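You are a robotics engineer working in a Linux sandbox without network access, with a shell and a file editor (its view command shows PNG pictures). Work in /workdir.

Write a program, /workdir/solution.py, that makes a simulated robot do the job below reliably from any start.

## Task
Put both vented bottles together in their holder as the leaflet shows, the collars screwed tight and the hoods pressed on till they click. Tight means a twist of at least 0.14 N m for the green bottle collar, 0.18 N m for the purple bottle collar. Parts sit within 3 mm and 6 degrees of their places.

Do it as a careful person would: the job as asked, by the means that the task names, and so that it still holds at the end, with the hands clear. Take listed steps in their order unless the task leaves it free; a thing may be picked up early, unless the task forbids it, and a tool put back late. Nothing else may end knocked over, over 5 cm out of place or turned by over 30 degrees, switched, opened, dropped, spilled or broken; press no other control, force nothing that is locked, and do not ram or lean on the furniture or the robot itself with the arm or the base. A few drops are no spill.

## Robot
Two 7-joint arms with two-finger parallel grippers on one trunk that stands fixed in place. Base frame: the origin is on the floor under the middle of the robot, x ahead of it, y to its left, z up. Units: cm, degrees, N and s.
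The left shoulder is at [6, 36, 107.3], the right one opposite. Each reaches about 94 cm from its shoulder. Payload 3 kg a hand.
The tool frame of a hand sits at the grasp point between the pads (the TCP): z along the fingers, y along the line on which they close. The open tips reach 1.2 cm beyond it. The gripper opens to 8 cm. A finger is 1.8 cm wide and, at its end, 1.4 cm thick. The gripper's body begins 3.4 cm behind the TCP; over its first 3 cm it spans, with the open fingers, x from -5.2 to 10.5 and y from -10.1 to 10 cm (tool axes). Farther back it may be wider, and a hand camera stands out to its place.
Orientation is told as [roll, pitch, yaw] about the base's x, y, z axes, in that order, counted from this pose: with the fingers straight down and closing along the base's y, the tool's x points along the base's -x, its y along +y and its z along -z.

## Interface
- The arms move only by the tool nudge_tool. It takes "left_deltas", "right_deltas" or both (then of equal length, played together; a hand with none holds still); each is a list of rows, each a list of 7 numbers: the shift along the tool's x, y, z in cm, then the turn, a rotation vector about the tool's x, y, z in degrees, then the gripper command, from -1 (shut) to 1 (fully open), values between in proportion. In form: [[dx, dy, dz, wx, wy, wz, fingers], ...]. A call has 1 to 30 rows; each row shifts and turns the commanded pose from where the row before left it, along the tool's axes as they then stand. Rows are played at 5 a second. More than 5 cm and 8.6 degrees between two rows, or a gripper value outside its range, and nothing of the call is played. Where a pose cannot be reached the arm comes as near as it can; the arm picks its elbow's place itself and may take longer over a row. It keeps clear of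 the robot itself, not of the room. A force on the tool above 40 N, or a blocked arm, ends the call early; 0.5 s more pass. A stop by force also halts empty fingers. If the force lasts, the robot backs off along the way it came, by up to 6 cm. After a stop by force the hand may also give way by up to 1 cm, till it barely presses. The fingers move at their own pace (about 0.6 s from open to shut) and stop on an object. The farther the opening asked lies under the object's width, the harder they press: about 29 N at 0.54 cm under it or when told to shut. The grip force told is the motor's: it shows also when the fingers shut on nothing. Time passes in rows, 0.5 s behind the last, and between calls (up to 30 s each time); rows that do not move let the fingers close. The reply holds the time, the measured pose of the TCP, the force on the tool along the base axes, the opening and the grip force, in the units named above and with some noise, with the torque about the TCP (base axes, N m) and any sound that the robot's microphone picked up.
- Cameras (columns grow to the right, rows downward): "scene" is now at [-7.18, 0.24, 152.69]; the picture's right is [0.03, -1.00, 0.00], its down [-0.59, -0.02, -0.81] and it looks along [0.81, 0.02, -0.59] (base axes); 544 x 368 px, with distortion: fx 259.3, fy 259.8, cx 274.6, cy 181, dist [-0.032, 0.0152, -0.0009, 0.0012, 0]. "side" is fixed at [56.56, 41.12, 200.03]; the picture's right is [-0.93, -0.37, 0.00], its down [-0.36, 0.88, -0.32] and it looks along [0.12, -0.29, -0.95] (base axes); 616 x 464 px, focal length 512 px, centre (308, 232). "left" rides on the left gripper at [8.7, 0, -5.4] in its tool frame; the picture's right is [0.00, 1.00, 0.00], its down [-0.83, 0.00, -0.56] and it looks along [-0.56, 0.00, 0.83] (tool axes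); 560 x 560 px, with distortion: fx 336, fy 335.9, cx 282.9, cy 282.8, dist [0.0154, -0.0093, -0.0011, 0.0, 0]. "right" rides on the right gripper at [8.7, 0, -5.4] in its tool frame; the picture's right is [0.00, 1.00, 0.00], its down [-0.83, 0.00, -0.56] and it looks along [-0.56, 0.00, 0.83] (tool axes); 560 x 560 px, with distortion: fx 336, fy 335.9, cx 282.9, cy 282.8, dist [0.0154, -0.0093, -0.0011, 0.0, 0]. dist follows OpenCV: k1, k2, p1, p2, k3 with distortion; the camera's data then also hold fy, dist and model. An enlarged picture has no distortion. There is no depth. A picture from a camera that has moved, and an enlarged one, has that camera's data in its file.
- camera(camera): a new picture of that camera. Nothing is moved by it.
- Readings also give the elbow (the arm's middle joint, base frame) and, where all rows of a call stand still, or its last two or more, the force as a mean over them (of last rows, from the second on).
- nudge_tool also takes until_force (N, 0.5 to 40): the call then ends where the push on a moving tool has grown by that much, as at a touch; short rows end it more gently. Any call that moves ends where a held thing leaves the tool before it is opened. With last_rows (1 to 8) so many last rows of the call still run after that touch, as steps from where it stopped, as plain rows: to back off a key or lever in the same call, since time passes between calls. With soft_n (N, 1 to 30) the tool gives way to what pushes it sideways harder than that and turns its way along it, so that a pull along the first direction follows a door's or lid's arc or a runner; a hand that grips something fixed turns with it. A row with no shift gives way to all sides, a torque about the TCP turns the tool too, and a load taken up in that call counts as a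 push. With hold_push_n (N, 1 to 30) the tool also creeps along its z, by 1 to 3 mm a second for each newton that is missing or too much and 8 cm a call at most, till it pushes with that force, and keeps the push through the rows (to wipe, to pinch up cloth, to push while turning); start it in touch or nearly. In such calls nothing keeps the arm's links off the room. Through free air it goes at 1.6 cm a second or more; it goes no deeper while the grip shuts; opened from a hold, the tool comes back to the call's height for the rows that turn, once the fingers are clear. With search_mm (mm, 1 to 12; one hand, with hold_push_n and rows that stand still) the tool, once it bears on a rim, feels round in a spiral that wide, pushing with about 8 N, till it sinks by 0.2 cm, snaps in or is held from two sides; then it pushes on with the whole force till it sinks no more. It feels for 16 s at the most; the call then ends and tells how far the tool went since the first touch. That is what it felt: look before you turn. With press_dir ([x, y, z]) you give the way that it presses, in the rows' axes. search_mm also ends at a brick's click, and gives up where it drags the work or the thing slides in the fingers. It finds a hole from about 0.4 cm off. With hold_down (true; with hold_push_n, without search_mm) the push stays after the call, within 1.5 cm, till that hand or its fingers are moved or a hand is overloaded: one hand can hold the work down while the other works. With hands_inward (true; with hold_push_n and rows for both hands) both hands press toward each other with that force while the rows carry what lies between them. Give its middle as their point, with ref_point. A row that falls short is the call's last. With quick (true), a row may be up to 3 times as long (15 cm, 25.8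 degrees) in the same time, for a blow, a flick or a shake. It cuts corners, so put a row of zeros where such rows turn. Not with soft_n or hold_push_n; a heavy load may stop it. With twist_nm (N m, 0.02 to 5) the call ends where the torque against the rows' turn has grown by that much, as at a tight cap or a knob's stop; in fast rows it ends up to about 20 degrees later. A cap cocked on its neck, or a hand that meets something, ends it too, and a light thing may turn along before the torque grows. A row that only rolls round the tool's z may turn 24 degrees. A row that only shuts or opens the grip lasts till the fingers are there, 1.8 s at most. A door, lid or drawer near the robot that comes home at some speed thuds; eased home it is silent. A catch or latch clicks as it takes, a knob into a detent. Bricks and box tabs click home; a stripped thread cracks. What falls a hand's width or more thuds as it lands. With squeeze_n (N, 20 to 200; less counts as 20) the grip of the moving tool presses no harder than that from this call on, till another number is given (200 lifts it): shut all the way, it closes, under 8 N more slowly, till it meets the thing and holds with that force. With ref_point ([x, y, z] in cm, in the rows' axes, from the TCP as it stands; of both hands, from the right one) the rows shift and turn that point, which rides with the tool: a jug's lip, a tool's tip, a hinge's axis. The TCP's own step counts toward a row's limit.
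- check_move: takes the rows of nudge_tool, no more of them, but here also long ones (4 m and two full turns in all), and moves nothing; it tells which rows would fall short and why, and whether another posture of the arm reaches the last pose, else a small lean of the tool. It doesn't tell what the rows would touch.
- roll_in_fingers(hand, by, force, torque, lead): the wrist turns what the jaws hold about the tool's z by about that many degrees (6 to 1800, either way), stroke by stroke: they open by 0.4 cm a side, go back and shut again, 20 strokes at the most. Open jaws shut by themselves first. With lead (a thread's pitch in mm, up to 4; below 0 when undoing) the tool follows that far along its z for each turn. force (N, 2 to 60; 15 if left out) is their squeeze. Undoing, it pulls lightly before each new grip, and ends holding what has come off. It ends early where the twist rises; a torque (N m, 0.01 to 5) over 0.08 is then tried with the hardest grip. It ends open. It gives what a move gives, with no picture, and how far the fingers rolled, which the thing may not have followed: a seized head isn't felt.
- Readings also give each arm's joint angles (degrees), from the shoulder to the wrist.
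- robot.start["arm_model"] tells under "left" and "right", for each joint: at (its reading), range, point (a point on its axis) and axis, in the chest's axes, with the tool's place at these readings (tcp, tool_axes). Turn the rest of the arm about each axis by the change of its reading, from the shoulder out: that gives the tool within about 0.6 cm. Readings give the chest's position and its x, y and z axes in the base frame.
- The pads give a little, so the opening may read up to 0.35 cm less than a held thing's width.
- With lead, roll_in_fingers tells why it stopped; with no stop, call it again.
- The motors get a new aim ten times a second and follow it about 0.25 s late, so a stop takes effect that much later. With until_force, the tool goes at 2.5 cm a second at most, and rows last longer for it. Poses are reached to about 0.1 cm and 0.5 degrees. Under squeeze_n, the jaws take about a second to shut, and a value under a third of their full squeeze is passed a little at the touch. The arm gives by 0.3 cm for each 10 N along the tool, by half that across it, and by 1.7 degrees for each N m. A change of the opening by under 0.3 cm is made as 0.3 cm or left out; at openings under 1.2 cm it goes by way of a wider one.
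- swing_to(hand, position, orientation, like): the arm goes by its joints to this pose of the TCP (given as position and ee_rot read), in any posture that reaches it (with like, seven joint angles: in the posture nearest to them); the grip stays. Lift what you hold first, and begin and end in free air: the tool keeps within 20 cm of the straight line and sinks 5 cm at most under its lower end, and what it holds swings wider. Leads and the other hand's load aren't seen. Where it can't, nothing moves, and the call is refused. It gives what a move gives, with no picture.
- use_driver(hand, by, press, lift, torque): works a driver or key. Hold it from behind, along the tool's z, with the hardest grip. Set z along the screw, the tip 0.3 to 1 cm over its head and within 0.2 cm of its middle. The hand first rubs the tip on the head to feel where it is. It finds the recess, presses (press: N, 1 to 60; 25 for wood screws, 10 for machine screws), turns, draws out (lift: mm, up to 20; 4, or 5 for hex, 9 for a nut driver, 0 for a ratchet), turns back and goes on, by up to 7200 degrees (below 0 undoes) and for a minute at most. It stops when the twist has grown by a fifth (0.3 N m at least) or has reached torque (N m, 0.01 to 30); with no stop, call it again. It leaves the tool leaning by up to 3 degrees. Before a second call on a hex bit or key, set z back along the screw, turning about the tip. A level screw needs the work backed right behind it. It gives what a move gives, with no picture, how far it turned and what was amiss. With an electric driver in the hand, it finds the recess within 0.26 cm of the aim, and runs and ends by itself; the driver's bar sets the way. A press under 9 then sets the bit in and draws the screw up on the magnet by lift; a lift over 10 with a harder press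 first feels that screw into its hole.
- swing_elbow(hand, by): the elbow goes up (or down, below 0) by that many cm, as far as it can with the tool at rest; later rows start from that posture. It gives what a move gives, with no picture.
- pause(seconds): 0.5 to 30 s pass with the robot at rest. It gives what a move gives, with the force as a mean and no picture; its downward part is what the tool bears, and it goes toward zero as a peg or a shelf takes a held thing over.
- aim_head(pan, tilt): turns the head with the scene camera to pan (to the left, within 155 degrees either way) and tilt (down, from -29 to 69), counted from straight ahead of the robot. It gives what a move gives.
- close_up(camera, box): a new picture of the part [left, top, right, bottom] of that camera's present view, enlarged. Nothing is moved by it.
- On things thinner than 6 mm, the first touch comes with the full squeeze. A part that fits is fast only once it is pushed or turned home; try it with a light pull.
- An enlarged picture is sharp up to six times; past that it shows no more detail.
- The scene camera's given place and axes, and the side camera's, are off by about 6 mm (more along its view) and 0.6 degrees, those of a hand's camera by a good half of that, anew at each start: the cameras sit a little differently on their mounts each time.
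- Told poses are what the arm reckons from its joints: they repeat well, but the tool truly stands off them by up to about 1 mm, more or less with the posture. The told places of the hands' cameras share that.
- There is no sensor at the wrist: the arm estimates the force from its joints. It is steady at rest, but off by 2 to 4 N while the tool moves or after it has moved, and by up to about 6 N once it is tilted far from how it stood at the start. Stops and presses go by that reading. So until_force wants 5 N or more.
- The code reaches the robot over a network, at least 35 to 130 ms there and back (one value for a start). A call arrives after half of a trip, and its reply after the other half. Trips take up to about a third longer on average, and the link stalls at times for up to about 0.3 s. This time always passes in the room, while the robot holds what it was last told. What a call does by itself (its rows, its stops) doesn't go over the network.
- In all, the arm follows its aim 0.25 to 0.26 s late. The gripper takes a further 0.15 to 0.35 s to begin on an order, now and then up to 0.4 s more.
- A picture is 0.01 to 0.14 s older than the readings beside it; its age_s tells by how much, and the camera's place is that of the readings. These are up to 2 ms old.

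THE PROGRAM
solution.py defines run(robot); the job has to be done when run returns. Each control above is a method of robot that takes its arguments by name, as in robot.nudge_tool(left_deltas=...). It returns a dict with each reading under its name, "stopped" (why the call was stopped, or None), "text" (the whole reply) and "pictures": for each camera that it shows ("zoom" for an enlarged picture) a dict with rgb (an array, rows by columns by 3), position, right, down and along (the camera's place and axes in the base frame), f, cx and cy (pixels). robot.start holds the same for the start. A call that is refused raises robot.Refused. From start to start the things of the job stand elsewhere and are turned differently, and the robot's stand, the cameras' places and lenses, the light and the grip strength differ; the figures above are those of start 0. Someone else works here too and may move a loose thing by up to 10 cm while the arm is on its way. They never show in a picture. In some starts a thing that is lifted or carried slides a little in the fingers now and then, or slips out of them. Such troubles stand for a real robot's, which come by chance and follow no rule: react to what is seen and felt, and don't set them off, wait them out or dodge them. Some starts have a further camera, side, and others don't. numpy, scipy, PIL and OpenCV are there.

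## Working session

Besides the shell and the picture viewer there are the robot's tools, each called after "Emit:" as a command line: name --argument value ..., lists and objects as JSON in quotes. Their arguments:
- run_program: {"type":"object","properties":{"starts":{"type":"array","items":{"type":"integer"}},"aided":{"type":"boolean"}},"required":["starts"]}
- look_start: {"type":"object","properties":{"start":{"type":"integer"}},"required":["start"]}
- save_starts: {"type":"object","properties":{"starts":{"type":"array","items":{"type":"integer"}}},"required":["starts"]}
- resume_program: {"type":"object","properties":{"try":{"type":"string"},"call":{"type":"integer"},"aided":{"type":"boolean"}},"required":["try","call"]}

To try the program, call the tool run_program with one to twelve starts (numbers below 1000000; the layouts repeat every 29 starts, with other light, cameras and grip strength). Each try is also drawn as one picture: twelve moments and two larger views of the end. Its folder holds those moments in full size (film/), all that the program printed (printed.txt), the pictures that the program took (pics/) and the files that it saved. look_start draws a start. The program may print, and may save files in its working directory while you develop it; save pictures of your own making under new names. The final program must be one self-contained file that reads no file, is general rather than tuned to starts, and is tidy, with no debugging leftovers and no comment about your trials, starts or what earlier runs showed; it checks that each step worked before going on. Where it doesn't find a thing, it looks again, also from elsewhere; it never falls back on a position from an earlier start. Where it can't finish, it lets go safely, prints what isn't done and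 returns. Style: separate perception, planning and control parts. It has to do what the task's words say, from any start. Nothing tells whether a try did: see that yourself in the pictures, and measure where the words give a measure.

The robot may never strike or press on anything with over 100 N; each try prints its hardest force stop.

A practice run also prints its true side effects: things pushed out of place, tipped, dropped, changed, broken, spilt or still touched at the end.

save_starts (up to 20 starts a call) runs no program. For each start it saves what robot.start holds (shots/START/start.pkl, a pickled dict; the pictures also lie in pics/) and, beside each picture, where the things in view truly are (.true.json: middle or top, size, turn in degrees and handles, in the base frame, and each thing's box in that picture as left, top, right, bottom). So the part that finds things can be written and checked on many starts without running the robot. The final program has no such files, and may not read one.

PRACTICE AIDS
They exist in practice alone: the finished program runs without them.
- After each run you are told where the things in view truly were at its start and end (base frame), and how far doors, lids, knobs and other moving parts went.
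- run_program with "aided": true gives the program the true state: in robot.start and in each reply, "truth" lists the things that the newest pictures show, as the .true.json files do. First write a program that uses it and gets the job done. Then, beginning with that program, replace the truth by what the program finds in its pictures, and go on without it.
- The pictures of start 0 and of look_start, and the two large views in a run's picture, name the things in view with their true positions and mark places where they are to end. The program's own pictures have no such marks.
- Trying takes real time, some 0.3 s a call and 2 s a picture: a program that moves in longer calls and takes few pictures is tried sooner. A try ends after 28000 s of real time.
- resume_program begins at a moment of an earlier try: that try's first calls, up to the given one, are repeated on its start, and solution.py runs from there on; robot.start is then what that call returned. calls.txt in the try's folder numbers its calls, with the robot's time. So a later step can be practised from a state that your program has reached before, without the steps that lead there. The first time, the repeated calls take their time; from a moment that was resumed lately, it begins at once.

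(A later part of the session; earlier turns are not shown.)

```bash
cd /workdir; wc -l src/*.py; cat src/a_head.py src/b_model.py
```

```text
   47 src/a_head.py
  267 src/b_model.py
  556 src/c_see.py
  167 src/d_plan.py
  400 src/e_act.py
 1437 total
"""Assembles two vented baby bottles in their twin holder.

Perception fits models of the parts to pictures from the hand cameras.
Planning picks hand attitudes that are in reach and clear of everything seen.
Control carries out the leaflet's steps and checks each before the next.
Units: cm, degrees, N; base frame unless said otherwise.
"""
import copy

import cv2
import numpy as np
from scipy import ndimage
from scipy.spatial.transform import Rotation

UP = np.array([0.0, 0.0, 1.0])


def unit(v):
    return v / (np.linalg.norm(v, axis=-1, keepdims=True) + 1e-12)


def turned(rotvec):
    """Rotation matrix of a rotation vector in radians."""
    return Rotation.from_rotvec(rotvec).as_matrix()


def yawed(degrees):
    return turned(np.radians(degrees) * UP)


def angle_between(a, b):
    return float(np.degrees(np.arccos(np.clip(unit(a) @ unit(b), -1, 1))))


def swing(a, b):
    """The least rotation that turns direction a into direction b."""
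    return turned(unit(np.cross(a, b + [1e-7, 2e-7, 0])) * np.radians(angle_between(a, b)))


class Trouble(Exception):
    """Something did not go as planned."""


class Lost(Trouble):
    """A part has left the fingers."""


# ----------------------------------------------------------------------------
# What the parts and the hand look like
# ----------------------------------------------------------------------------

PIXEL_ORIGIN = 0.5
MOUNT_SLACK = (0.4, 0.4, 0.4, 0.008, 0.008, 0.008)
VIEW_SLACK = (0.04, 0.04, 0.04, 0.001, 0.001, 0.001)
STANDING = (1.0, 1.0, 0.02, 0.01, 0.01, 0.01)
FLAT = (1.0, 1.0, 0.02, 0.01, 0.01, 8.0)
RESTING = (1.0, 1.0, 0.2, 1.0, 1.0, 0.01)
IN_CUP = (1.0, 1.0, 0.15, 0.7, 0.7, 0.01)
IN_HAND = (0.05, 0.1, 0.6, 1.0, 3.0, 0.01)
SET_ON = (0.3, 0.3, 0.5, 3.0, 3.0, 0.01)
SURE = 0.6
GOOD = 0.4
FAINT = 0.3
WORK_AREA = ((52.0, 96.0), (-58.0, 58.0))

# Hue, its half width, and the saturations at which likeness rises and falls.
PAINTS = {
    "tan": (34, 7, (0.22, 0.36, 1.0, 1.1)),
    "blue": (213, 8, (0.36, 0.48, 1.0, 1.1)),
    "slate": (208, 10, (0.11, 0.18, 0.34, 0.44)),
    "green": (119, 14, (0.27, 0.40, 1.0, 1.1)),
    "purple": (260, 12, (0.30, 0.42, 1.0, 1.1)),
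    "green band": (122, 16, (0.10, 0.28, 1.0, 1.1)),
    "purple band": (258, 14, (0.12, 0.28, 1.0, 1.1)),
    "pale green": (118, 18, (0.07, 0.15, 0.34, 0.48)),
    "pale purple": (260, 14, (0.09, 0.17, 0.36, 0.48)),
}


def block(x, y, z):
    """The eight corners of a box given by three ranges."""
    return np.array([[a, b, c] for a in x for b in y for c in z], float)


PAD = np.array([0.0, 0.0, 0.3])

# One finger in tool axes, y counted from its pad, with a margin all round.
FINGER_BLOCKS = [block((-1.0, 1.0), (-0.08, 1.55), (-0.7, 1.3)),
                 np.vstack([block((-1.05, 1.05), (0.3, 1.9), (-0.7, -0.3)),
                            block((-1.3, 1.3), (0.9, 3.5), (-3.6, -2.6))])]


class Piece:
    """A solid of revolution: a closed line of (radius, height) points round an upright axis."""

    CELL = 0.02

    def __init__(self, profile, at=(0.0, 0.0)):
        self.profile = np.array(profile, float)
        self.at = np.array([*at, 0.0])
        self.radius, self.height = self.profile.max(0)
        self.low = self.profile[:, 1].min()
        cells = (self.profile + [0, 0.2]) / self.CELL
        self.solid = np.zeros((int(cells[:, 1].max()) + 12, int(cells[:, 0].max()) + 12), np.uint8)
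        cv2.fillPoly(self.solid, [np.round(cells * 8).astype(np.int32)], 1, shift=3)
        self.solid = cv2.erode(self.solid, np.ones((5, 5), np.uint8), borderType=cv2.BORDER_REPLICATE)

    def holds(self, points):
        """Which points, in the part's axes, lie inside the material."""
        q = points - self.at
        column = np.minimum(np.hypot(q[..., 0], q[..., 1]) / self.CELL + 0.5, self.solid.shape[1] - 1)
        row = np.clip((q[..., 2] + 0.2) / self.CELL + 0.5, 0, self.solid.shape[0] - 1)
        return self.solid[row.astype(int), column.astype(int)] > 0

    def hides(self, points, eye):
        """Which points the eye can't see for this piece."""
        way = unit(eye - points)
        to_middle = self.at + UP * (self.low + self.height) / 2 - points
        reach = np.hypot(self.radius, (self.height - self.low) / 2)
        nearest = np.sum(to_middle * way, -1)
        chord = reach ** 2 - np.sum(to_middle ** 2, -1) + nearest ** 2
        half = np.sqrt(np.maximum(chord, 0))
        first = np.maximum(nearest - half, 0.05)
        last = np.minimum(nearest + half, np.linalg.norm(eye - points, axis=-1))
        tried = last > first
        steps = first[tried, None] + (last - first)[tried, None] * np.linspace(0, 1, 72)
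        hidden = np.zeros(len(points), bool)
        hidden[tried] = self.holds(points[tried, None] + steps[..., None] * way[tried, None]).any(1)
        return hidden

    def edges(self, eye, spacing):
        """Points on rings and side lines: place, tangent, rank (2 contour, 1 crease, 0 neither), profile index."""
        found = []
        to_eye = eye - self.at
        bearing, distance = np.arctan2(to_eye[1], to_eye[0]), np.hypot(*to_eye[:2])
        count = len(self.profile)
        for i, (r, z) in enumerate(self.profile):
            if r < 0.1:
                continue
            before, after = self.profile[i] - self.profile[i - 1], self.profile[(i + 1) % count] - self.profile[i]
            a = bearing + np.linspace(0, 2 * np.pi, max(10, int(2 * np.pi * r / spacing)), endpoint=False)
            ring = np.stack([r * np.cos(a), r * np.sin(a), np.full_like(a, z)], -1)
            along = np.stack([-np.sin(a), np.cos(a), 0 * a], -1)
            sight = np.stack([distance * np.cos(a - bearing) - r, np.full_like(a, to_eye[2] - z)], -1)
            contour = (sight @ (before[::-1] * [1, -1])) * (sight @ (after[::-1] * [1, -1])) < 0
            found.append((ring, along, np.where(contour, 2, angle_between(before, after) > 42), np.full(len(a), i + 0.0)))
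            if abs(after[1]) < 0.3:
                continue
            slope = after[0] / after[1]
            cosine = (r + slope * (to_eye[2] - z)) / max(distance, 1e-6)
            if abs(cosine) < 1:
                n = max(2, int(np.linalg.norm(after) / spacing))
                share = (np.arange(n) + 0.5) / n
                for a in bearing + np.arccos(cosine) * np.array([1, -1]):
                    spread = np.array([[np.cos(a), np.sin(a), 0], [0, 0, 1]])
                    found.append(((self.profile[i] + share[:, None] * after) @ spread,
                                  np.tile(unit(after @ spread), (n, 1)), np.full(n, 2), i + share))
        points, along, rank, index = (np.concatenate(column) for column in zip(*found))
        return points + self.at, along, rank, index

    def hulls(self):
        """Sets of points whose convex hulls make up the piece."""
        a = np.linspace(0, 2 * np.pi, 48, endpoint=False)
        r, z = self.profile[:, :1], self.profile[:, 1:]
        rings = np.stack([r * np.cos(a), r * np.sin(a), z + 0 * a], -1) + self.at
        return np.concatenate([rings, np.roll(rings, 1, 0)], 1)


class Plate:
    """A flat rectangle with round corners."""

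    def __init__(self, length, width, corner, height, inset=0.0):
        self.core = np.array([length / 2 - corner, width / 2 - corner])
        self.corner, self.height, self.inset, self.radius = corner, height, inset, width / 2

    def border(self, spacing):
        """Points round the foot of the plate and the outward directions there."""
        points, outward = [], []
        for quarter, signs in enumerate([(1, 1), (-1, 1), (-1, -1), (1, -1)]):
            a = (quarter + np.linspace(0, 1, 2 + int(1.6 * self.corner / spacing))) * np.pi / 2
            arc = np.stack([np.cos(a), np.sin(a)], -1)
            length = 2 * self.core[quarter % 2]
            run = np.arange(spacing, length, spacing)[:, None] * [-arc[-1, 1], arc[-1, 0]]
            bend = self.core * signs + self.corner * arc
            points += [bend, bend[-1] + run]
            outward += [arc, np.tile(arc[-1], (len(run), 1))]
        return (np.pad(np.vstack(v), ((0, 0), (0, 1))) for v in (points, outward))

    def beyond(self, points):
        """How far points lie outside the border, seen from above; inside is negative."""
        q = np.abs(points[..., :2]) - self.core
        return np.linalg.norm(np.maximum(q, 0), axis=-1) + np.minimum(q.max(-1), 0) - self.corner

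    def hides(self, points, eye):
        return np.zeros(len(points), bool)

    def edges(self, eye, spacing):
        points, outward = self.border(2 * spacing)
        far = np.sum((eye - points) * outward, -1) < 0
        points = np.where(far[:, None], points + self.height * UP, points - self.inset * outward)
        return points, np.cross(UP, outward), np.zeros(len(far), int), -1.0 - far

    def hulls(self):
        points, outward = self.border(1.0)
        return np.vstack([points - self.inset * outward, points + self.height * UP])[None]


class Shape:
    """A kind of thing: its pieces and paint.

    mark is the height and radius of the painted bulk. band names the two profile
    points between which alone a clear bottle is painted.
    """

    def __init__(self, pieces, paint, mark, band=None):
        self.pieces, self.paint, self.mark, self.band = pieces, paint, mark, band
        self.radius = max(p.radius for p in pieces)
        self.height = max(p.height for p in pieces)


def bottle_shape(neck, height, colour):
    body = neck + 0.6
    profile = [(0, 0), (body - 0.2, 0), (body, 0.2), (body + 0.03, height - 3.83), (body + 0.04, height - 3.13),
               (neck, height - 1.9), (neck, height), (0, height)]
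    return Shape([Piece(profile)], colour + " band", (height - 4.0, body), band=(3, 4))


def vent_shape(neck, length, tube):
    """The vent, with its tube or, where that is hidden, without."""
    knob = neck - 1.05
    stem = [(0, 0), (0.38, 0), (0.38, length - 2.4)] if tube else [(0, length - 2.4)]
    head = [(neck - 0.72, length - 2.4), (neck - 0.38, length - 1.9), (neck - 0.38, length - 1.5), (neck, length - 1.5),
            (neck, length - 1.3), (knob, length - 1.3), (knob, length - 0.25), (knob - 0.2, length), (0, length)]
    return Shape([Piece(stem + head)], "blue", (length - 1.3, neck))


def teat_shape(neck):
    profile = [(0, 0), (neck, 0), (neck, 0.25), (neck - 0.55, 0.25), (neck - 0.55, 1.5), (neck - 0.85, 2.0),
               (0.6, 2.5), (0.52, 3.0), (0.62, 3.5), (0.5, 3.9), (0, 4.1)]
    return Shape([Piece(profile)], "tan", (1.2, neck))


def collar_shape(neck, colour):
    profile = [(neck + 0.15, 0), (neck + 0.5, 0), (neck + 0.5, 1.6), (neck + 0.15, 1.6), (neck + 0.15, 2.1),
               (neck + 0.05, 2.2), (neck - 0.46, 2.2), (neck - 0.46, 1.6), (neck + 0.1, 1.55)]
    return Shape([Piece(profile)], colour, (1.2, neck + 0.5))


def hood_shape(neck, colour):
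    profile = [(0, 0), (neck + 0.48, 0), (neck + 0.48, 2.17), (neck - 0.21, 4.16), (neck - 0.61, 4.46), (0, 4.46)]
    return Shape([Piece(profile)], "pale " + colour, (2.2, neck + 0.5))


def holder_shape():
    cups = [Piece([(bore, CUP_FLOOR + 0.05), (bore + 0.58, CUP_FLOOR + 0.05), (bore + 0.58, 3.59), (bore + 0.19, 3.64),
                   (bore, 3.2)], at=(along, 0)) for bore, along in ((2.9, -CUP_APART / 2), (2.4, CUP_APART / 2))]
    return Shape([Plate(18.95, 8.32, 2.6, 0.75, 0.05), *cups], "tan", (1.8, 6.0))


def rack_shape(post_at, post_height):
    post = Piece([(0, RACK_FLOOR), (0.82, RACK_FLOOR), (0.82, post_height), (0, post_height)], at=post_at)
    return Shape([Plate(24.95, 17.0, 1.5, 1.15, 0.2), post], "slate", (0.5, 9.0))


class Part:
    """One part of a kit and how it is handled.

    hold is the height of the grip above the part's foot and width the part's width there.
    seat is the height of its foot above the bottle's when set on, and clear how far it
    has to rise from there to be free. body is where it was last seen.
    """

    def __init__(self, kit, kind, shape, hold, width, seat, clear, held_shape=None):
        self.kit, self.kind, self.shape, self.held_shape = kit, kind, shape, held_shape or shape
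        self.hold, self.width, self.seat, self.clear = hold, width, seat, clear
        self.name = f"{kit.colour} {kind}"
        self.body = None
        self.placed = False


class Kit:
    """The parts of one bottle, in the leaflet's order, and their rack."""

    def __init__(self, colour, neck, height, tight, cup, post_at):
        self.colour, self.tight, self.cup = colour, tight, np.array([cup, 0, CUP_FLOOR])
        length = height - 1.9
        self.bottle = Part(self, "bottle", bottle_shape(neck, height, colour), height - 0.7, 2 * neck, 0.0, 2.9)
        self.vent = Part(self, "vent", vent_shape(neck, length, False), length + 0.1, 2 * neck - 2.1, 3.4,
                         height - 3.4, vent_shape(neck, length, True))
        self.teat = Part(self, "teat", teat_shape(neck), 1.65, 2 * neck - 1.1, height + 0.2, 1.3)
        self.collar = Part(self, "collar", collar_shape(neck, colour), 1.8, 2 * neck + 1.0, height - 0.7, 4.8)
        self.hood = Part(self, "hood", hood_shape(neck, colour), 1.8, 2 * neck + 0.96, height + 0.5, 3.6)
        self.parts = [self.bottle, self.vent, self.teat, self.collar, self.hood]
        self.rack_shape = rack_shape(post_at, height - 3.4)
        self.rack = None
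        self.screwed = False


def make_kits():
    """The short bottle comes first at each step, since the tall one would stand in the hand's way."""
    return [Kit("purple", 1.7, 10.5, 0.18, cup=CUP_APART / 2, post_at=(8.5, 4.5)),
            Kit("green", 2.2, 13.5, 0.14, cup=-CUP_APART / 2, post_at=(-8.5, 4.5))]


COUNTER = 91.0
RACK_FLOOR = 0.4
VENT_ON_POST = 1.3
CUP_FLOOR = 0.8
CUP_APART = 10.35
SCREWED_DOWN = 0.5
SQUASH = {"bottle": 0.97, "vent": 0.975, "collar": 1.0, "hood": 0.98}
HOLDER = holder_shape()
```

```bash
cd /workdir; cat src/c_see.py
```

```text
# ----------------------------------------------------------------------------
# Perception
# ----------------------------------------------------------------------------

class Mount:
    """What is known of one camera: how it truly sits (shift and turn in its own axes) and its white."""

    def __init__(self, picture):
        self.offset = np.zeros(6)
        tones = np.asarray(picture["rgb"], float)[::4, ::4].reshape(-1, 3)
        level = tones.mean(1)
        tones = tones[(level > np.percentile(level, 55)) & (tones.max(1) < 253)]
        tints = tones / tones.mean(1, keepdims=True)
        self.white = np.median(tints, 0)
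        for width in (0.08, 0.04, 0.03):
            weights = np.exp(-0.5 * np.sum((tints - self.white) ** 2, 1) / width ** 2) + 1e-9
            self.white = weights @ tints / weights.sum()


class View:
    """One picture and the place of its camera."""

    def __init__(self, picture, mount, hand=None):
        self.rgb = np.asarray(picture["rgb"])
        self.mount = mount
        self.wobble = np.zeros(6)
        self.told_place = np.array(picture["position"], float)
        axes = np.array([picture[k] for k in ("right", "down", "along")], float).T
        self.told_axes = Rotation.from_matrix(axes).as_matrix()
        self.focal = np.array([picture["f"], picture.get("fy", picture["f"])], float)
        self.centre = np.array([picture["cx"], picture["cy"]], float) - PIXEL_ORIGIN
        self.dist = np.array(picture.get("dist", np.zeros(5)), float)
        self.size = np.array(self.rgb.shape[1::-1])
        self.hand = hand
        self.tone = cv2.GaussianBlur(self.rgb.astype(np.float32), (0, 0), 0.7)
        self.paints = {}
        self.update()
        self.blind = self._finger_mask()

    def update(self):
        offset = self.mount.offset + self.wobble
        self.place = self.told_place + self.told_axes @ offset[:3]
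        self.axes = self.told_axes @ turned(offset[3:])

    def project(self, points):
        local = (points - self.place) @ self.axes
        xy = np.clip(local[..., :2] / np.maximum(local[..., 2:], 0.5), -1.4, 1.4)
        x, y = xy[..., 0], xy[..., 1]
        k1, k2, p1, p2, k3 = self.dist
        rr = x * x + y * y
        gain = 1 + rr * (k1 + rr * (k2 + rr * k3))
        bent = np.stack([x * gain + 2 * p1 * x * y + p2 * (rr + 2 * x * x),
                         y * gain + p1 * (rr + 2 * y * y) + 2 * p2 * x * y], -1)
        return bent * self.focal + self.centre

    def scale(self, point):
        """Pixels per cm at this point."""
        return self.focal[0] / max((point - self.place) @ self.axes[:, 2], 2.0)

    def shows(self, pixels, margin=3):
        """Which pixels lie in the picture and beside the fingers."""
        inside = np.all((pixels > margin) & (pixels < self.size - 1 - margin), -1)
        at = np.clip(pixels, 0, self.size - 1).astype(int)
        return inside & (self.blind[at[..., 1], at[..., 0]] == 0)

    def _finger_mask(self):
        mask = np.zeros(self.rgb.shape[:2], np.uint8)
        if self.hand is not None:
            pose, opening = self.hand
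            for side in (1, -1):
                for block in FINGER_BLOCKS:
                    corners = (block + [0, opening / 2, 0]) * [1, side, 1]
                    pixels = self.project(pose.world(corners))
                    cv2.fillConvexPoly(mask, cv2.convexHull(pixels.astype(np.int32)), 1)
        return mask


def sample(image, pixels):
    """Bilinear values of an image at an array of pixels."""
    flat = pixels.reshape(-1, 2).astype(np.float32)
    count = len(flat)
    flat = np.vstack([flat, np.zeros((1024 - count % 1024, 2), np.float32)]).reshape(-1, 1024, 2)
    values = cv2.remap(image, flat, None, cv2.INTER_LINEAR, borderMode=cv2.BORDER_REPLICATE)
    return values.reshape(-1, *image.shape[2:])[:count].reshape(pixels.shape[:-1] + image.shape[2:])


def ramp(value, zero, one):
    return np.clip((value - zero) / (one - zero), 0, 1)


def paint_map(view, paint):
    """How much each pixel looks like this paint, from 0 to 1."""
    if not view.paints:
        view.paints["hsv"] = cv2.split(cv2.cvtColor(view.tone / view.mount.white.astype(np.float32), cv2.COLOR_RGB2HSV))
    if paint not in view.paints:
        hue, saturation, value = view.paints["hsv"]
        middle, width, (a, b, c, d) = PAINTS[paint]
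        likeness = ramp(np.abs(hue - middle), 2 * width, width) * ramp(saturation, a, b) * ramp(saturation, d, c)
        view.paints[paint] = (likeness * ramp(value, 12, 25)).astype(np.float32)
    return view.paints[paint]


class Body:
    """A thing of a known shape: where the middle of its foot is and how it is turned."""

    def __init__(self, shape, place, axes=None):
        self.shape = shape
        self.place = np.array(place, float)
        self.axes = np.eye(3) if axes is None else np.array(axes, float)

    @property
    def axis(self):
        return unit(self.axes[:, 2])

    @property
    def tilt(self):
        return angle_between(self.axis, UP)

    @property
    def middle(self):
        """The middle of the painted bulk, which pictures pin down best."""
        return self.at(self.shape.mark[0])

    def at(self, height):
        """The point on the axis at this height above the foot."""
        return self.place + height * self.axis

    def local(self, points):
        return (points - self.place) @ np.linalg.inv(self.axes).T

    def world(self, points):
        return self.place + points @ self.axes.T

    def carried(self, source, target):
        """This body after the motion that takes the pose source to the pose target."""
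        turn = target.axes @ source.axes.T
        return Body(self.shape, target.place + turn @ (self.place - source.place), turn @ self.axes)

    def swung(self, turn, pivot):
        return Body(self.shape, pivot + turn @ (self.place - pivot), turn @ self.axes)

    def reshaped(self, shape, across=UP, share=1.0):
        """A round body of this shape in the same place, squashed along across to this share of its width."""
        squash = np.eye(3) - (1 - share) * np.outer(across, across)
        return Body(shape, self.place, squash @ swing(UP, self.axis))

    def hides(self, points, eye):
        points, eye = self.local(points), self.local(eye)
        return np.any([piece.hides(points, eye) for piece in self.shape.pieces], 0)


class Outline:
    """The edges of a body that a view should show.

    points are in the body's axes and normals in the picture's. Where border is
    set, the body's paint ends at the edge and the normal points away from it.
    """

    def __init__(self, body, view, others=(), spacing=5.0):
        self.body, self.view = body, view
        shape, eye = body.shape, body.local(view.place)
        self.scale = scale = view.scale(body.middle)
        self.blur = max(1.0, scale / 25)
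        columns = zip(*(piece.edges(eye, min(spacing / scale, 0.45)) for piece in shape.pieces))
        points, along, rank, index = (np.concatenate(column) for column in columns)
        world = body.world(points)
        pixels = view.project(world)
        seen = view.shows(pixels)
        seen[seen] = ~body.hides(world[seen], view.place)
        self.share_in_view = view.shows(pixels).mean()
        own = max(seen.sum(), 1)
        for other in others:
            seen[seen] = ~other.hides(world[seen], view.place)
        self.share_in_view *= seen.sum() / own
        points, along, rank, index, world, pixels = (v[seen] for v in (points, along, rank, index, world, pixels))
        tangents = unit(view.project(world + 0.02 * along @ body.axes.T) - pixels)
        normals = tangents[:, ::-1] * [1, -1]
        outward = np.zeros(len(points))
        if len(points):
            cover = self._silhouette()
            outward = sample(cover, pixels - 1.5 * normals) - sample(cover, pixels + 1.5 * normals)
        border = np.abs(outward) > 0.6
        keep = border | (rank > 0)
        trust = np.ones(len(points))
        if shape.band:
            low, high = shape.band
            facing = np.sum((eye - points)[:, :2] * points[:, :2], -1) > 0
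            rising = np.sign(np.sum((view.project(world + 0.1 * body.axis) - pixels) * normals, -1))
            ends = (index > low) & (index < high)
            outward = np.where(ends, outward, facing * rising * ((index == high) * 1.0 - (index == low)))
            border = outward != 0
            keep |= border
            trust = np.where(border, 1 + 2 * ends, np.where(index % 1 == 0, 0.15, 0.04))
        apart = pixels[:, None] - pixels
        across, lengthwise = (np.abs(np.sum(apart * v[:, None], -1)) for v in (normals, tangents))
        crowded = (across < 3 * self.blur) & (lengthwise < 0.6 * spacing) & (np.abs(index[:, None] - index) >= 1)
        keep &= border | ~(crowded & keep & (rank + border >= rank[:, None])).any(1)
        normals *= np.where(outward < 0, -1, 1)[:, None]
        self.points, self.normals, self.border, self.trust = points[keep], normals[keep], border[keep], trust[keep]
        self.found = np.zeros((len(self.points), 2))
        self.weights = np.zeros(len(self.points))

    def _silhouette(self):
        cover = np.zeros(self.view.rgb.shape[:2], np.uint8)
        for piece in self.body.shape.pieces:
            for pixels in np.round(self.view.project(self.body.world(piece.hulls())) * 16).astype(np.int32):
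                cv2.fillConvexPoly(cover, cv2.convexHull(pixels), 1, shift=4)
        return cover.astype(np.float32)

    def pixels(self):
        return self.view.project(self.body.world(self.points))

    def misses(self):
        """How far, in pixels, the edges found lie from the model's."""
        return np.sum((self.found - self.pixels()) * self.normals, -1)

    def find_edges(self, reach):
        """Looks along each normal for the best step in colour within reach (pixels)."""
        if not len(self.points):
            return
        step = 0.5
        offsets = np.arange(-np.ceil(reach) - 2, np.ceil(reach) + 2.1, step)
        pixels, normals = self.pixels(), self.normals
        rays = pixels[:, None] + offsets[:, None] * normals[:, None]
        sideways = (normals[:, ::-1] * [1, -1])[:, None]
        tone = sum(sample(self.view.tone, rays + k * sideways) for k in (-1.5, 0, 1.5)) / 3
        change = np.linalg.norm(tone[:, 3:] - tone[:, :-3], axis=-1) / (tone.mean((1, 2))[:, None] + 40)
        offsets = (offsets[3:] + offsets[:-3]) / 2
        peak = np.zeros(change.shape, bool)
        peak[:, 1:-1] = (change[:, 1:-1] >= change[:, :-2]) & (change[:, 1:-1] > change[:, 2:])
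        merit = peak * np.sqrt(change) * np.exp(-0.5 * (offsets / reach) ** 2) * (np.abs(offsets) <= reach + 0.5)
        if self.border.any() and reach > 2:
            paint = sample(paint_map(self.view, self.body.shape.paint), rays)
            paint = ndimage.shift(paint, (0, 3), order=0, mode="nearest") - ndimage.shift(paint, (0, -3), order=0, mode="nearest")
            merit *= np.where(self.border[:, None], 0.3 + np.maximum(paint[:, 1:-2], 0), 1)
        best = np.clip(merit.argmax(1), 1, len(offsets) - 2)
        rows = np.arange(len(best))
        a, b, c = (change[rows, best + k] for k in (-1, 0, 1))
        shift = np.clip(0.5 * (a - c) / np.minimum(a - 2 * b + c, -1e-6), -1, 1)
        self.found = pixels + (offsets[best] + step * shift)[:, None] * normals
        self.weights = (merit.max(1) > 0) * np.clip((b - 0.02) / 0.1, 0, 1)

    def across(self, image, chosen, shifts):
        """For each shift of the body, the image just inside and just outside a sample of the chosen edges."""
        chosen = np.flatnonzero(chosen)
        chosen = chosen[::1 + len(chosen) // 70]
        pixels = self.view.project(self.body.world(self.points[chosen]) + shifts[:, None])
        aside = self.normals[chosen] * max(1.5, 0.13 * self.scale)
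        return sample(image, pixels - aside), sample(image, pixels + aside), self.view.shows(pixels)

    def contrast(self, shifts):
        """For each shift of the body, the paint inside less the paint outside its border."""
        inner, outer, shown = self.across(paint_map(self.view, self.body.shape.paint), self.border, shifts)
        return np.mean((inner - outer) * shown, 1)

    def sharpness(self, shifts):
        """For each shift of the body, the share of its edges that lie on a step in colour."""
        inner, outer, shown = self.across(self.view.tone, self.trust > 0.1, shifts)
        steps = np.linalg.norm(inner - outer, axis=-1) / ((inner + outer).mean(-1) / 2 + 40)
        return np.mean(np.minimum(steps / 0.3, 1) * shown, 1)

    def rates(self, pivot):
        """Change of each miss with a shift and a turn of the body, and of the camera in its own axes."""
        world = self.body.world(self.points)
        pixels = self.view.project(world)
        pull = np.stack([np.sum((self.view.project(world + 1e-3 * e) - pixels) * self.normals, -1)
                         for e in np.eye(3)], -1) * 1e3
        of_body = np.hstack([pull, np.cross(world - pivot, pull)])
        of_camera = -np.hstack([pull @ self.view.axes, np.cross(world - self.view.place, pull) @ self.view.axes])
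        return of_body, of_camera


class Fit:
    """Moves bodies till their edges lie on those in the views.

    A slack tells how far a body is expected to shift (cm) and turn (degrees) along the
    base's axes and about its middle or, if it is held, along and about those of the pose grip.
    With calibrate, the camera's mount and a common height are fitted too.
    """

    def __init__(self, bodies, views, slacks, others=(), grip=None, calibrate=False):
        self.bodies, self.views, self.others, self.grip, self.calibrate = bodies, views, others, grip, calibrate
        self.frame = np.eye(3) if grip is None else grip.axes
        spread = [np.concatenate([slack[:3], np.radians(slack[3:])]) for slack in slacks]
        if calibrate:
            spread += [VIEW_SLACK] * len(views) + [MOUNT_SLACK, [1.5]]
        self.stiffness = 1 / np.concatenate(spread) ** 2
        self.moved = np.zeros(len(self.stiffness))
        self.outlines = []
        if calibrate:
            self.moved[-7:-1] = views[0].mount.offset

    def run(self, reaches=(4, 2.5, 1.5, 1.5)):
        for reach in reaches:
            outlines = [Outline(body, view, [b for b in (*self.bodies, *self.others) if b is not body])
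                        for body in self.bodies for view in self.views]
            self.outlines = [outline for outline in outlines if len(outline.points) >= 6]
            for _ in range(2):
                for outline in self.outlines:
                    outline.find_edges(reach * outline.blur)
                self.step(0.35 * reach)
                self.step(0.35 * reach)
        return self

    def pivot(self, body):
        return body.middle if self.grip is None else self.grip.place

    def step(self, tolerance):
        """One Gauss-Newton step; edges that miss by much more than tolerance (pixels) count little."""
        normal, side = np.diag(self.stiffness), -self.stiffness * self.moved
        for outline in self.outlines:
            misses = outline.misses()
            weights = outline.weights / (1 + (misses / outline.blur / tolerance) ** 2) ** 2
            weights *= outline.trust * min(1, 60 / outline.trust.sum()) / (0.4 * outline.blur) ** 2
            of_body, of_camera = outline.rates(self.pivot(outline.body))
            rates = np.zeros((len(misses), len(self.moved)))
            first = 6 * self.bodies.index(outline.body)
            rates[:, first:first + 6] = np.hstack([of_body[:, :3] @ self.frame, of_body[:, 3:] @ self.frame])
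            if self.calibrate:
                first = 6 * (len(self.bodies) + self.views.index(outline.view))
                rates[:, first:first + 6] = rates[:, -7:-1] = of_camera
                rates[:, -1] = of_body[:, 2]
            normal += rates.T @ (rates * weights[:, None])
            side += rates.T @ (weights * misses)
        change = np.linalg.solve(normal, side)
        self.moved += change
        for body, own in zip(self.bodies, change[:6 * len(self.bodies)].reshape(-1, 6)):
            swung = body.swung(turned(self.frame @ own[3:]), self.pivot(body))
            body.place, body.axes = swung.place + self.frame @ own[:3] + self.calibrate * change[-1] * UP, swung.axes
        if self.calibrate:
            self.views[0].mount.offset = self.moved[-7:-1].copy()
            for view, wobble in zip(self.views, self.moved[6 * len(self.bodies):-7].reshape(-1, 6)):
                view.wobble = wobble.copy()
                view.update()

    def quality(self, body):
        """From 0 to 1: how well edges and paint bear the body out, in the views that show it."""
        marks, weights = [], []
        for outline in self.outlines:
            if outline.body is body and outline.border.sum() >= 8:
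                near = np.exp(-0.5 * (outline.misses() / outline.blur / 0.8) ** 2) * np.sqrt(outline.weights)
                paint = outline.contrast(np.zeros((1, 3)))[0]
                support = (np.average(near, weights=np.sqrt(outline.trust)) + near[outline.border].mean()) / 2
                marks.append(support * np.sqrt(max(paint, 0)))
                weights.append(outline.share_in_view)
        return float(np.dot(marks, weights) / max(sum(weights), 0.4))


def second(pair):
    return pair[1]


def grid(*ranges, step):
    """All shifts within these half widths along x, y and z."""
    axes = [np.arange(-round(r / step), round(r / step) + 1) * step for r in ranges]
    return np.stack(np.meshgrid(*axes, indexing="ij"), -1).reshape(-1, 3)


def best_shift(body, views, shifts, others=()):
    """The body moved by that one of the shifts at which its paint and edges stand out most, and by how much."""
    outlines = [outline for outline in (Outline(body, view, others) for view in views) if outline.border.sum() >= 6]
    if not outlines:
        return body, 0.0
    shares = np.array([outline.share_in_view for outline in outlines])
    shares /= max(shares.sum(), 0.5)
    paint = shares @ [outline.contrast(shifts) for outline in outlines]
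    chosen = np.argsort(-paint)[:150]
    shifts, paint = shifts[chosen], np.maximum(paint[chosen], 0)
    score = np.sqrt(paint) * (shares @ [outline.sharpness(shifts) for outline in outlines])
    best = np.argmax(score - 0.015 * np.linalg.norm(shifts, axis=1))
    return Body(body.shape, body.place + shifts[best], body.axes), score[best]


def paint_spots(paint, views, height, radius, count=4):
    """Places at this height where a patch of about this radius and paint shows, the clearest first."""
    cell = 0.4
    x, y = np.meshgrid(np.arange(*WORK_AREA[0], cell), np.arange(*WORK_AREA[1], cell), indexing="ij")
    points = np.stack([x, y, np.full_like(x, height)], -1)
    total, seen = np.zeros(x.shape), np.zeros(x.shape)
    for view in views:
        pixels = view.project(points)
        shown = view.shows(pixels)
        total, seen = total + sample(paint_map(view, paint), pixels) * shown, seen + shown
    mean = total / np.maximum(seen, 1)
    patch = ndimage.gaussian_filter(mean, 0.6 * radius / cell) - ndimage.gaussian_filter(mean, 1.5 * radius / cell)
    peaks = (patch == ndimage.maximum_filter(patch, int(2 * radius / cell))) & (patch > 0.02)
    return points[peaks][np.argsort(-patch[peaks])[:count]]


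def fitted(guess, views, slack, others=(), grip=None):
    """A copy of a guess fitted by its edges, and its quality."""
    body = copy.copy(guess)
    return body, Fit([body], views, [slack], others, grip).run().quality(body)


def best_fit(guesses, views, shifts, slack, others=(), grip=None, keep=2):
    """Slides each guess to its paint, fits the best few by their edges; returns the winner and its quality."""
    slid = sorted((best_shift(guess, views, shifts, others) for guess in guesses), key=second, reverse=True)
    fits = [fitted(body, views, slack, others, grip) for body, score in slid[:keep] if score > 0.12]
    return max(fits, key=second, default=(None, 0.0))


def refit(body, view, shifts, slack, others=(), grip=None, rivals=()):
    """Fits a body where it is expected and, unless that is sure, among the shifts and rivals too."""
    best = fitted(body, [view], slack, others, grip)
    if best[1] < SURE:
        found = best_fit([body, *rivals], [view], shifts, slack, others, grip, keep=4)
        if found[1] > best[1] + 0.02:
            return found
    return best


def calibrate(bodies, views, others=()):
    """Fits the views' camera mount and the bodies together; returns how far they rose in common."""
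    fit = Fit(bodies, views, [FLAT if body.shape is HOLDER else STANDING for body in bodies], others, calibrate=True)
    for body in bodies:
        around = [b for b in (*bodies, *others) if b is not body]
        for view in views:
            alone, quality = best_fit([body], [view], grid(2.4, 2.4, 0, step=0.2), STANDING, around)
            if quality > GOOD:
                outline = Outline(alone, view, around)
                outline.find_edges(1.5)
                outline.body = body
                fit.outlines.append(outline)
    for tolerance in (30, 10, 4, 2):
        fit.step(tolerance)
    return fit.run((2.5, 1.5, 1.5))


class World:
    """Where everything was last seen, and the ways to see it again."""

    def __init__(self):
        self.counter = COUNTER
        self.kits = make_kits()
        self.parts = [part for kit in self.kits for part in kit.parts]
        self.holder = None

    def bodies(self, *left_out):
        known = [self.holder] + [kit.rack for kit in self.kits] + [part.body for part in self.parts]
        return [body for body in known if body is not None and body not in left_out]

    def stack(self, kit):
        """The bodies that have been put together in a kit's cup."""
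        return [part.body for part in kit.parts if part.placed]

    def top(self, *left_out):
        """The height of the tallest thing."""
        return max([self.counter + 14] + [body.at(body.shape.height)[2] for body in self.bodies(*left_out)])

    def floor(self, place):
        """The height of the surface under a place."""
        racks = [kit.rack for kit in self.kits if kit.rack is not None]
        return self.counter + RACK_FLOOR * any(rack.shape.pieces[0].beyond(rack.local(place)) < 0 for rack in racks)

    def seat(self, part):
        """The part's body as it should stand when set in its place."""
        if part.kind == "bottle":
            return Body(part.shape, self.holder.world(part.kit.cup))
        bottle = part.kit.bottle.body
        return Body(part.shape, bottle.at(part.seat), bottle.axes)

    def find_standing(self, part, views):
        """Looks for a loose upright part everywhere in the views."""
        best = (None, 0.0)
        rise = VENT_ON_POST if part.kind == "vent" else RACK_FLOOR
        shape, others = part.shape, self.bodies(part.body)
        for spot in paint_spots(shape.paint, views, self.counter + rise + shape.mark[0], shape.mark[1]):
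            on_rack = part.kind == "vent" or part.kit.rack is None
            guess = Body(shape, [*spot[:2], self.counter + rise if on_rack else self.floor(spot)])
            best = max(best, best_fit([guess], views, grid(3.5, 3.5, 0, step=0.25), STANDING, others), key=second)
        return best

    def find_holder(self, views):
        """Looks for the holder everywhere in the views; what stands in it moves along."""
        stacks = [body for kit in self.kits for body in self.stack(kit)]
        others = self.bodies(self.holder, *stacks)
        best = (None, 0.0)
        for spot in paint_spots(HOLDER.paint, views, self.counter + HOLDER.mark[0], HOLDER.mark[1], count=2):
            clearest = sorted(views, key=lambda view: -view.shows(view.project(spot + grid(8, 8, 0, step=4))).mean())[:2]
            guesses = [Body(HOLDER, [*spot[:2], self.counter], yawed(a)) for a in range(0, 180, 10)]
            body, _ = best_fit(guesses, clearest, grid(4, 4, 0, step=0.4), FLAT, others, keep=1)
            for a in (0, 180) if body else ():
                guess = Body(HOLDER, body.place, yawed(a) @ body.axes)
                best = max(best, best_fit([guess], views, grid(0.6, 0.6, 0, step=0.2), FLAT, others), key=second)
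        if best[1] > FAINT:
            self.move_holder(best[0])
        return best[1] > FAINT

    def move_holder(self, holder):
        for part in self.parts:
            if part.placed:
                part.body = part.body.carried(self.holder, holder)
        self.holder = holder

    def find_rack(self, kit, views):
        """Finds a kit's rack by turning it about the post on which the vent stands."""
        post = np.array([*kit.vent.body.place[:2], self.counter])
        at = kit.rack_shape.pieces[1].at
        guesses = [Body(kit.rack_shape, post - yawed(a) @ at, yawed(a)) for a in range(0, 360, 5)]
        rack, quality = best_fit(guesses, views[:3], grid(0.8, 0.8, 0, step=0.4), FLAT, self.bodies(kit.rack))
        if quality > FAINT:
            kit.rack = rack

    def see_again(self, part, view, reach=1.5, slack=RESTING):
        """Refits a resting part near where it was; tells whether it is there."""
        body, quality = refit(part.body, view, grid(reach, reach, 0, step=0.15), slack, self.bodies(part.body))
        if quality > GOOD:
            part.body = body
        return quality > GOOD

    def see_held(self, part, view):
        """Refits a part in the fingers, where it may have slid or swung; tells whether it is there."""
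        tool, opening = view.hand
        across, axis = tool.axes[:, 1], part.body.axis
        grip = Body(None, tool.world(PAD), np.column_stack([unit(np.cross(across, axis)), across, axis]))
        expected = part.body.reshaped(part.held_shape, across, SQUASH.get(part.kind, opening / part.width))
        rivals = [expected.swung(turned(np.radians(a) * across), grip.place) for a in (-32, -24, -16, -8, 8, 16, 24, 32)]
        shifts = grid(0.3, 0, 2.0, step=0.1) @ grip.axes.T
        body, quality = refit(expected, view, shifts, IN_HAND, grip=grip, rivals=rivals)
        if quality > GOOD:
            part.body = body.reshaped(part.held_shape)
        return quality > GOOD

    def see_holder(self, view):
        """Refits the holder near where it was; tells whether it is there."""
        holder, quality = refit(self.holder, view, grid(1.2, 1.2, 0, step=0.2), FLAT, self.bodies(self.holder))
        if quality > FAINT:
            self.move_holder(holder)
        return quality > FAINT

    def see_stack(self, kit, view):
        """Refits a bottle in its cup together with the parts on it; tells whether it is there."""
        old = kit.bottle.body
        bottle, quality = refit(old, view, grid(1.2, 1.2, 0, step=0.15), IN_CUP, self.bodies(old))
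        if quality <= FAINT:
            return False
        for part in kit.parts:
            if part.placed:
                part.body = part.body.carried(old, bottle)
        return True

    def see_seated(self, part, view):
        """Refits a part that was set in its place; returns how far aside, too high and tilted it is."""
        if part.kind == "bottle":
            self.see_holder(view)
        else:
            self.see_stack(part.kit, view)
        seat, others = self.seat(part), self.bodies(part.body)
        body, quality = refit(seat, view, grid(0.3, 0.3, 1.0, step=0.1), SET_ON, others, rivals=[part.body])
        if quality <= FAINT:
            return np.inf, np.inf, np.inf
        part.body = body
        off = (body.middle - seat.middle) @ seat.axes
        return np.hypot(*off[:2]), off[2], angle_between(body.axis, seat.axis)
```

```bash
cd /workdir; cat src/d_plan.py
```

```text
# ----------------------------------------------------------------------------
# Planning
# ----------------------------------------------------------------------------

FINGERS_DOWN = np.diag([-1.0, 1.0, -1.0])
CAMERA = np.array([8.7, 0.0, -5.4])
CAMERA_SIGHT = np.array([-0.56, 0.0, 0.83])
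YAWS = np.arange(-85, 101, 5)
LEANS = (15, 20, 25, 30, 35)
ROOM = 1.1


def attitude(yaw, lean):
    """Tool axes with the fingers leaning outward by lean, in the direction yaw."""
    return Rotation.from_euler("yz", [-lean, yaw], degrees=True).as_matrix() @ FINGERS_DOWN


def tool_at(pad, axes):
    """The tool's pose with the middle of its pads at a point."""
    return Body(None, pad - axes @ PAD, axes)


def shifted(pose, shift):
    return Body(pose.shape, pose.place + shift, pose.axes)


def raised_to(pose, height):
    return shifted(pose, max(height - pose.place[2], 0) * UP)


def box_points(x, y, z, step=1.2):
    """Points over a box."""
    axes = [np.linspace(low, high, 2 + int((high - low) / step)) for low, high in (x, y, z)]
    points = np.stack(np.meshgrid(*axes), -1).reshape(-1, 3)
    return points[np.any((points == points.min(0)) | (points == points.max(0)), 1)]


def hand_points(opening):
    """Points over the fingers, palm and camera, in tool axes."""
    finger = np.vstack([box_points((-0.9, 0.9), (0, 1.4), (-0.8, 1.2), 0.8),
                        box_points((-1.1, 1.1), (0.5, 2.8), (-3.4, -1.8))]) + [0, opening / 2, 0]
    return np.vstack([finger, finger * [1, -1, 1],
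                      box_points((-1.9, 1.9), (-10.1, 10.1), (-4.4, -3.4), 1.5),
                      box_points((-3.2, 3.2), (-10.2, 10.2), (-9.0, -5.5), 3.0),
                      box_points((-5.2, -3.0), (-1.5, 1.5), (-8.2, -4.6), 2.0),
                      box_points((3.0, 9.6), (-1.4, 1.4), (-7.5, -4.8), 1.5),
                      box_points((9.6, 10.7), (-1.4, 1.4), (-7.5, -6.6), 1.5)])


def outside(sideways, above):
    """Distance from a solid, given the distances beyond its side and above its top."""
    return np.hypot(np.maximum(sideways, 0), np.maximum(above, 0)) + np.minimum(np.maximum(sideways, above), 0)


def distances(points, body):
    """How far points lie from a body."""
    local = body.local(points)
    found = []
    for piece in body.shape.pieces:
        if isinstance(piece, Plate):
            beyond = piece.beyond(local)
            found += [outside(np.abs(beyond + 0.25) - 0.3, local[..., 2] - piece.height - 0.1),
                      outside(beyond, local[..., 2] - RACK_FLOOR)]
        else:
            q = local - piece.at
            found.append(outside(np.hypot(q[..., 0], q[..., 1]) - piece.radius,
                                 np.maximum(q[..., 2] - piece.height, -q[..., 2])))
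    return np.min(found, 0)


def spare_reach(shoulder, pose):
    """How much farther the arm could stretch at this pose of the tool."""
    way = pose.place - 20.7 * pose.axis - shoulder
    along = way @ pose.axis
    return 71.9 - np.hypot(along, np.linalg.norm(way - along * pose.axis) - 8.8)


class Planner:
    """Chooses attitudes of the hand that are in reach and clear of the things in the world."""

    def __init__(self, world):
        self.world = world

    def merits(self, arm, poses, opening, touched):
        """How good each pose is; it can't be used where this is below 0."""
        world = self.world
        points = np.array([pose.world(hand_points(opening)) for pose in poses])
        height = points[..., 2] - world.counter
        room = np.min([height] + [distances(points, body) for body in world.bodies(*touched)], (0, 2))
        behind = np.zeros(len(poses))
        for rack in (kit.rack for kit in world.kits if kit.rack is not None):
            local = rack.local(points)
            past = np.where(np.abs(local[..., 0]) < 20, local[..., 1] - 8.5 - height / 2.5, -1)
            behind = np.maximum(behind, past.max(1))
        reach = np.array([spare_reach(arm.shoulder, pose) for pose in poses])
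        heading = np.array([angle_between(-pose.axes[:, 0] * [1, 1, 0], (pose.place - arm.shoulder) * [1, 1, 0])
                            for pose in poses])
        comfort = np.minimum(room, 0.5) * 4 + np.minimum(room, 2.0) + np.minimum(reach, 3.0) / 2 - heading / 100
        return np.where((room > 0.1) & (reach > 0.7), np.maximum(comfort + 3 - behind, 0.01), -1.0)

    def grips(self, arm, part, body, lean, touched):
        """For every yaw, the pose that holds a part standing as body does, and its merit."""
        tip = swing(UP, body.axis)
        poses = [tool_at(body.at(part.hold), tip @ attitude(yaw, lean)) for yaw in YAWS]
        return poses, self.merits(arm, poses, part.width + ROOM, touched)

    def pick(self, arms, part):
        """The arm and the pose with which to take a part, such that it can also be set in its place."""
        world, best = self.world, (0.0, None, None)
        under = world.stack(part.kit) if np.linalg.norm(part.body.place - world.seat(part).place) < 3 else []
        for arm in arms:
            for lean in LEANS:
                poses, at_pick = self.grips(arm, part, part.body, lean, [part.body, *under])
                _, at_seat = self.grips(arm, part, world.seat(part), lean, [part.body, *world.stack(part.kit)])
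                if min(at_pick.max(), at_seat.max()) > 0:
                    merit = at_pick.max() + at_seat.max() - abs(lean - 20) / 25
                    merit += 3 * (arm.shoulder[1] * (part.body.place[1] - world.holder.place[1]) > 0)
                    best = max(best, (merit, arm, poses[at_pick.argmax()]), key=lambda option: option[0])
        if best[1] is None:
            raise Trouble(f"no hand can take the {part.name}")
        return best[1:]

    def put(self, arm, part, goal, touched):
        """The pose that brings a held part to stand as goal does."""
        upright = swing(part.body.axis, goal.axis) @ arm.pose.axes
        facing = np.degrees(np.arctan2(-upright[1, 0], -upright[0, 0]))
        poses = [self.bring(arm.pose, part, goal, turned(np.radians(yaw - facing) * goal.axis) @ upright) for yaw in YAWS]
        merits = self.merits(arm, poses, part.width + ROOM, [part.body, *touched])
        if merits.max() < 0:
            raise Trouble(f"the {part.name} can't be set down as it is held")
        return poses[merits.argmax()]

    @staticmethod
    def bring(tool, part, goal, axes):
        """The pose near these axes that brings a held part to stand as goal does."""
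        turn = axes @ tool.axes.T
        turn = swing(turn @ part.body.axis, goal.axis) @ turn
        return Body(None, goal.place + turn @ (tool.place - part.body.place), turn @ tool.axes)

    def sweep(self, arms, collar):
        """The arm, lean, first yaw and angle of the longest clockwise stroke that turns a collar."""
        best = (0.0, None)
        for arm in arms:
            for lean in LEANS:
                _, merits = self.grips(arm, collar, collar.body, lean, self.world.stack(collar.kit))
                for first in range(len(YAWS)):
                    for last in range(max(first - 18, 0), first - 3):
                        worst = merits[last:first + 1].min()
                        angle = YAWS[first] - YAWS[last]
                        if worst > 0:
                            best = max(best, (worst + angle / 25 - lean / 25, (arm, lean, YAWS[first], angle)), key=lambda option: option[0])
        if best[1] is None:
            raise Trouble(f"no hand can turn the {collar.name}")
        return best[1]

    def viewpoint(self, arm, target, yaw, lean, distance, lowest):
        """A pose in reach, no lower than lowest, from which the hand's camera faces a point."""
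        for more in range(0, 40, 5):
            axes = attitude(yaw, lean + more)
            sight = axes @ CAMERA_SIGHT
            place = target - distance * sight - axes @ CAMERA
            pose = raised_to(Body(None, place, axes), lowest)
            if spare_reach(arm.shoulder, pose) > 1.5:
                return pose
        raise Trouble("a place to look from is out of reach")
```

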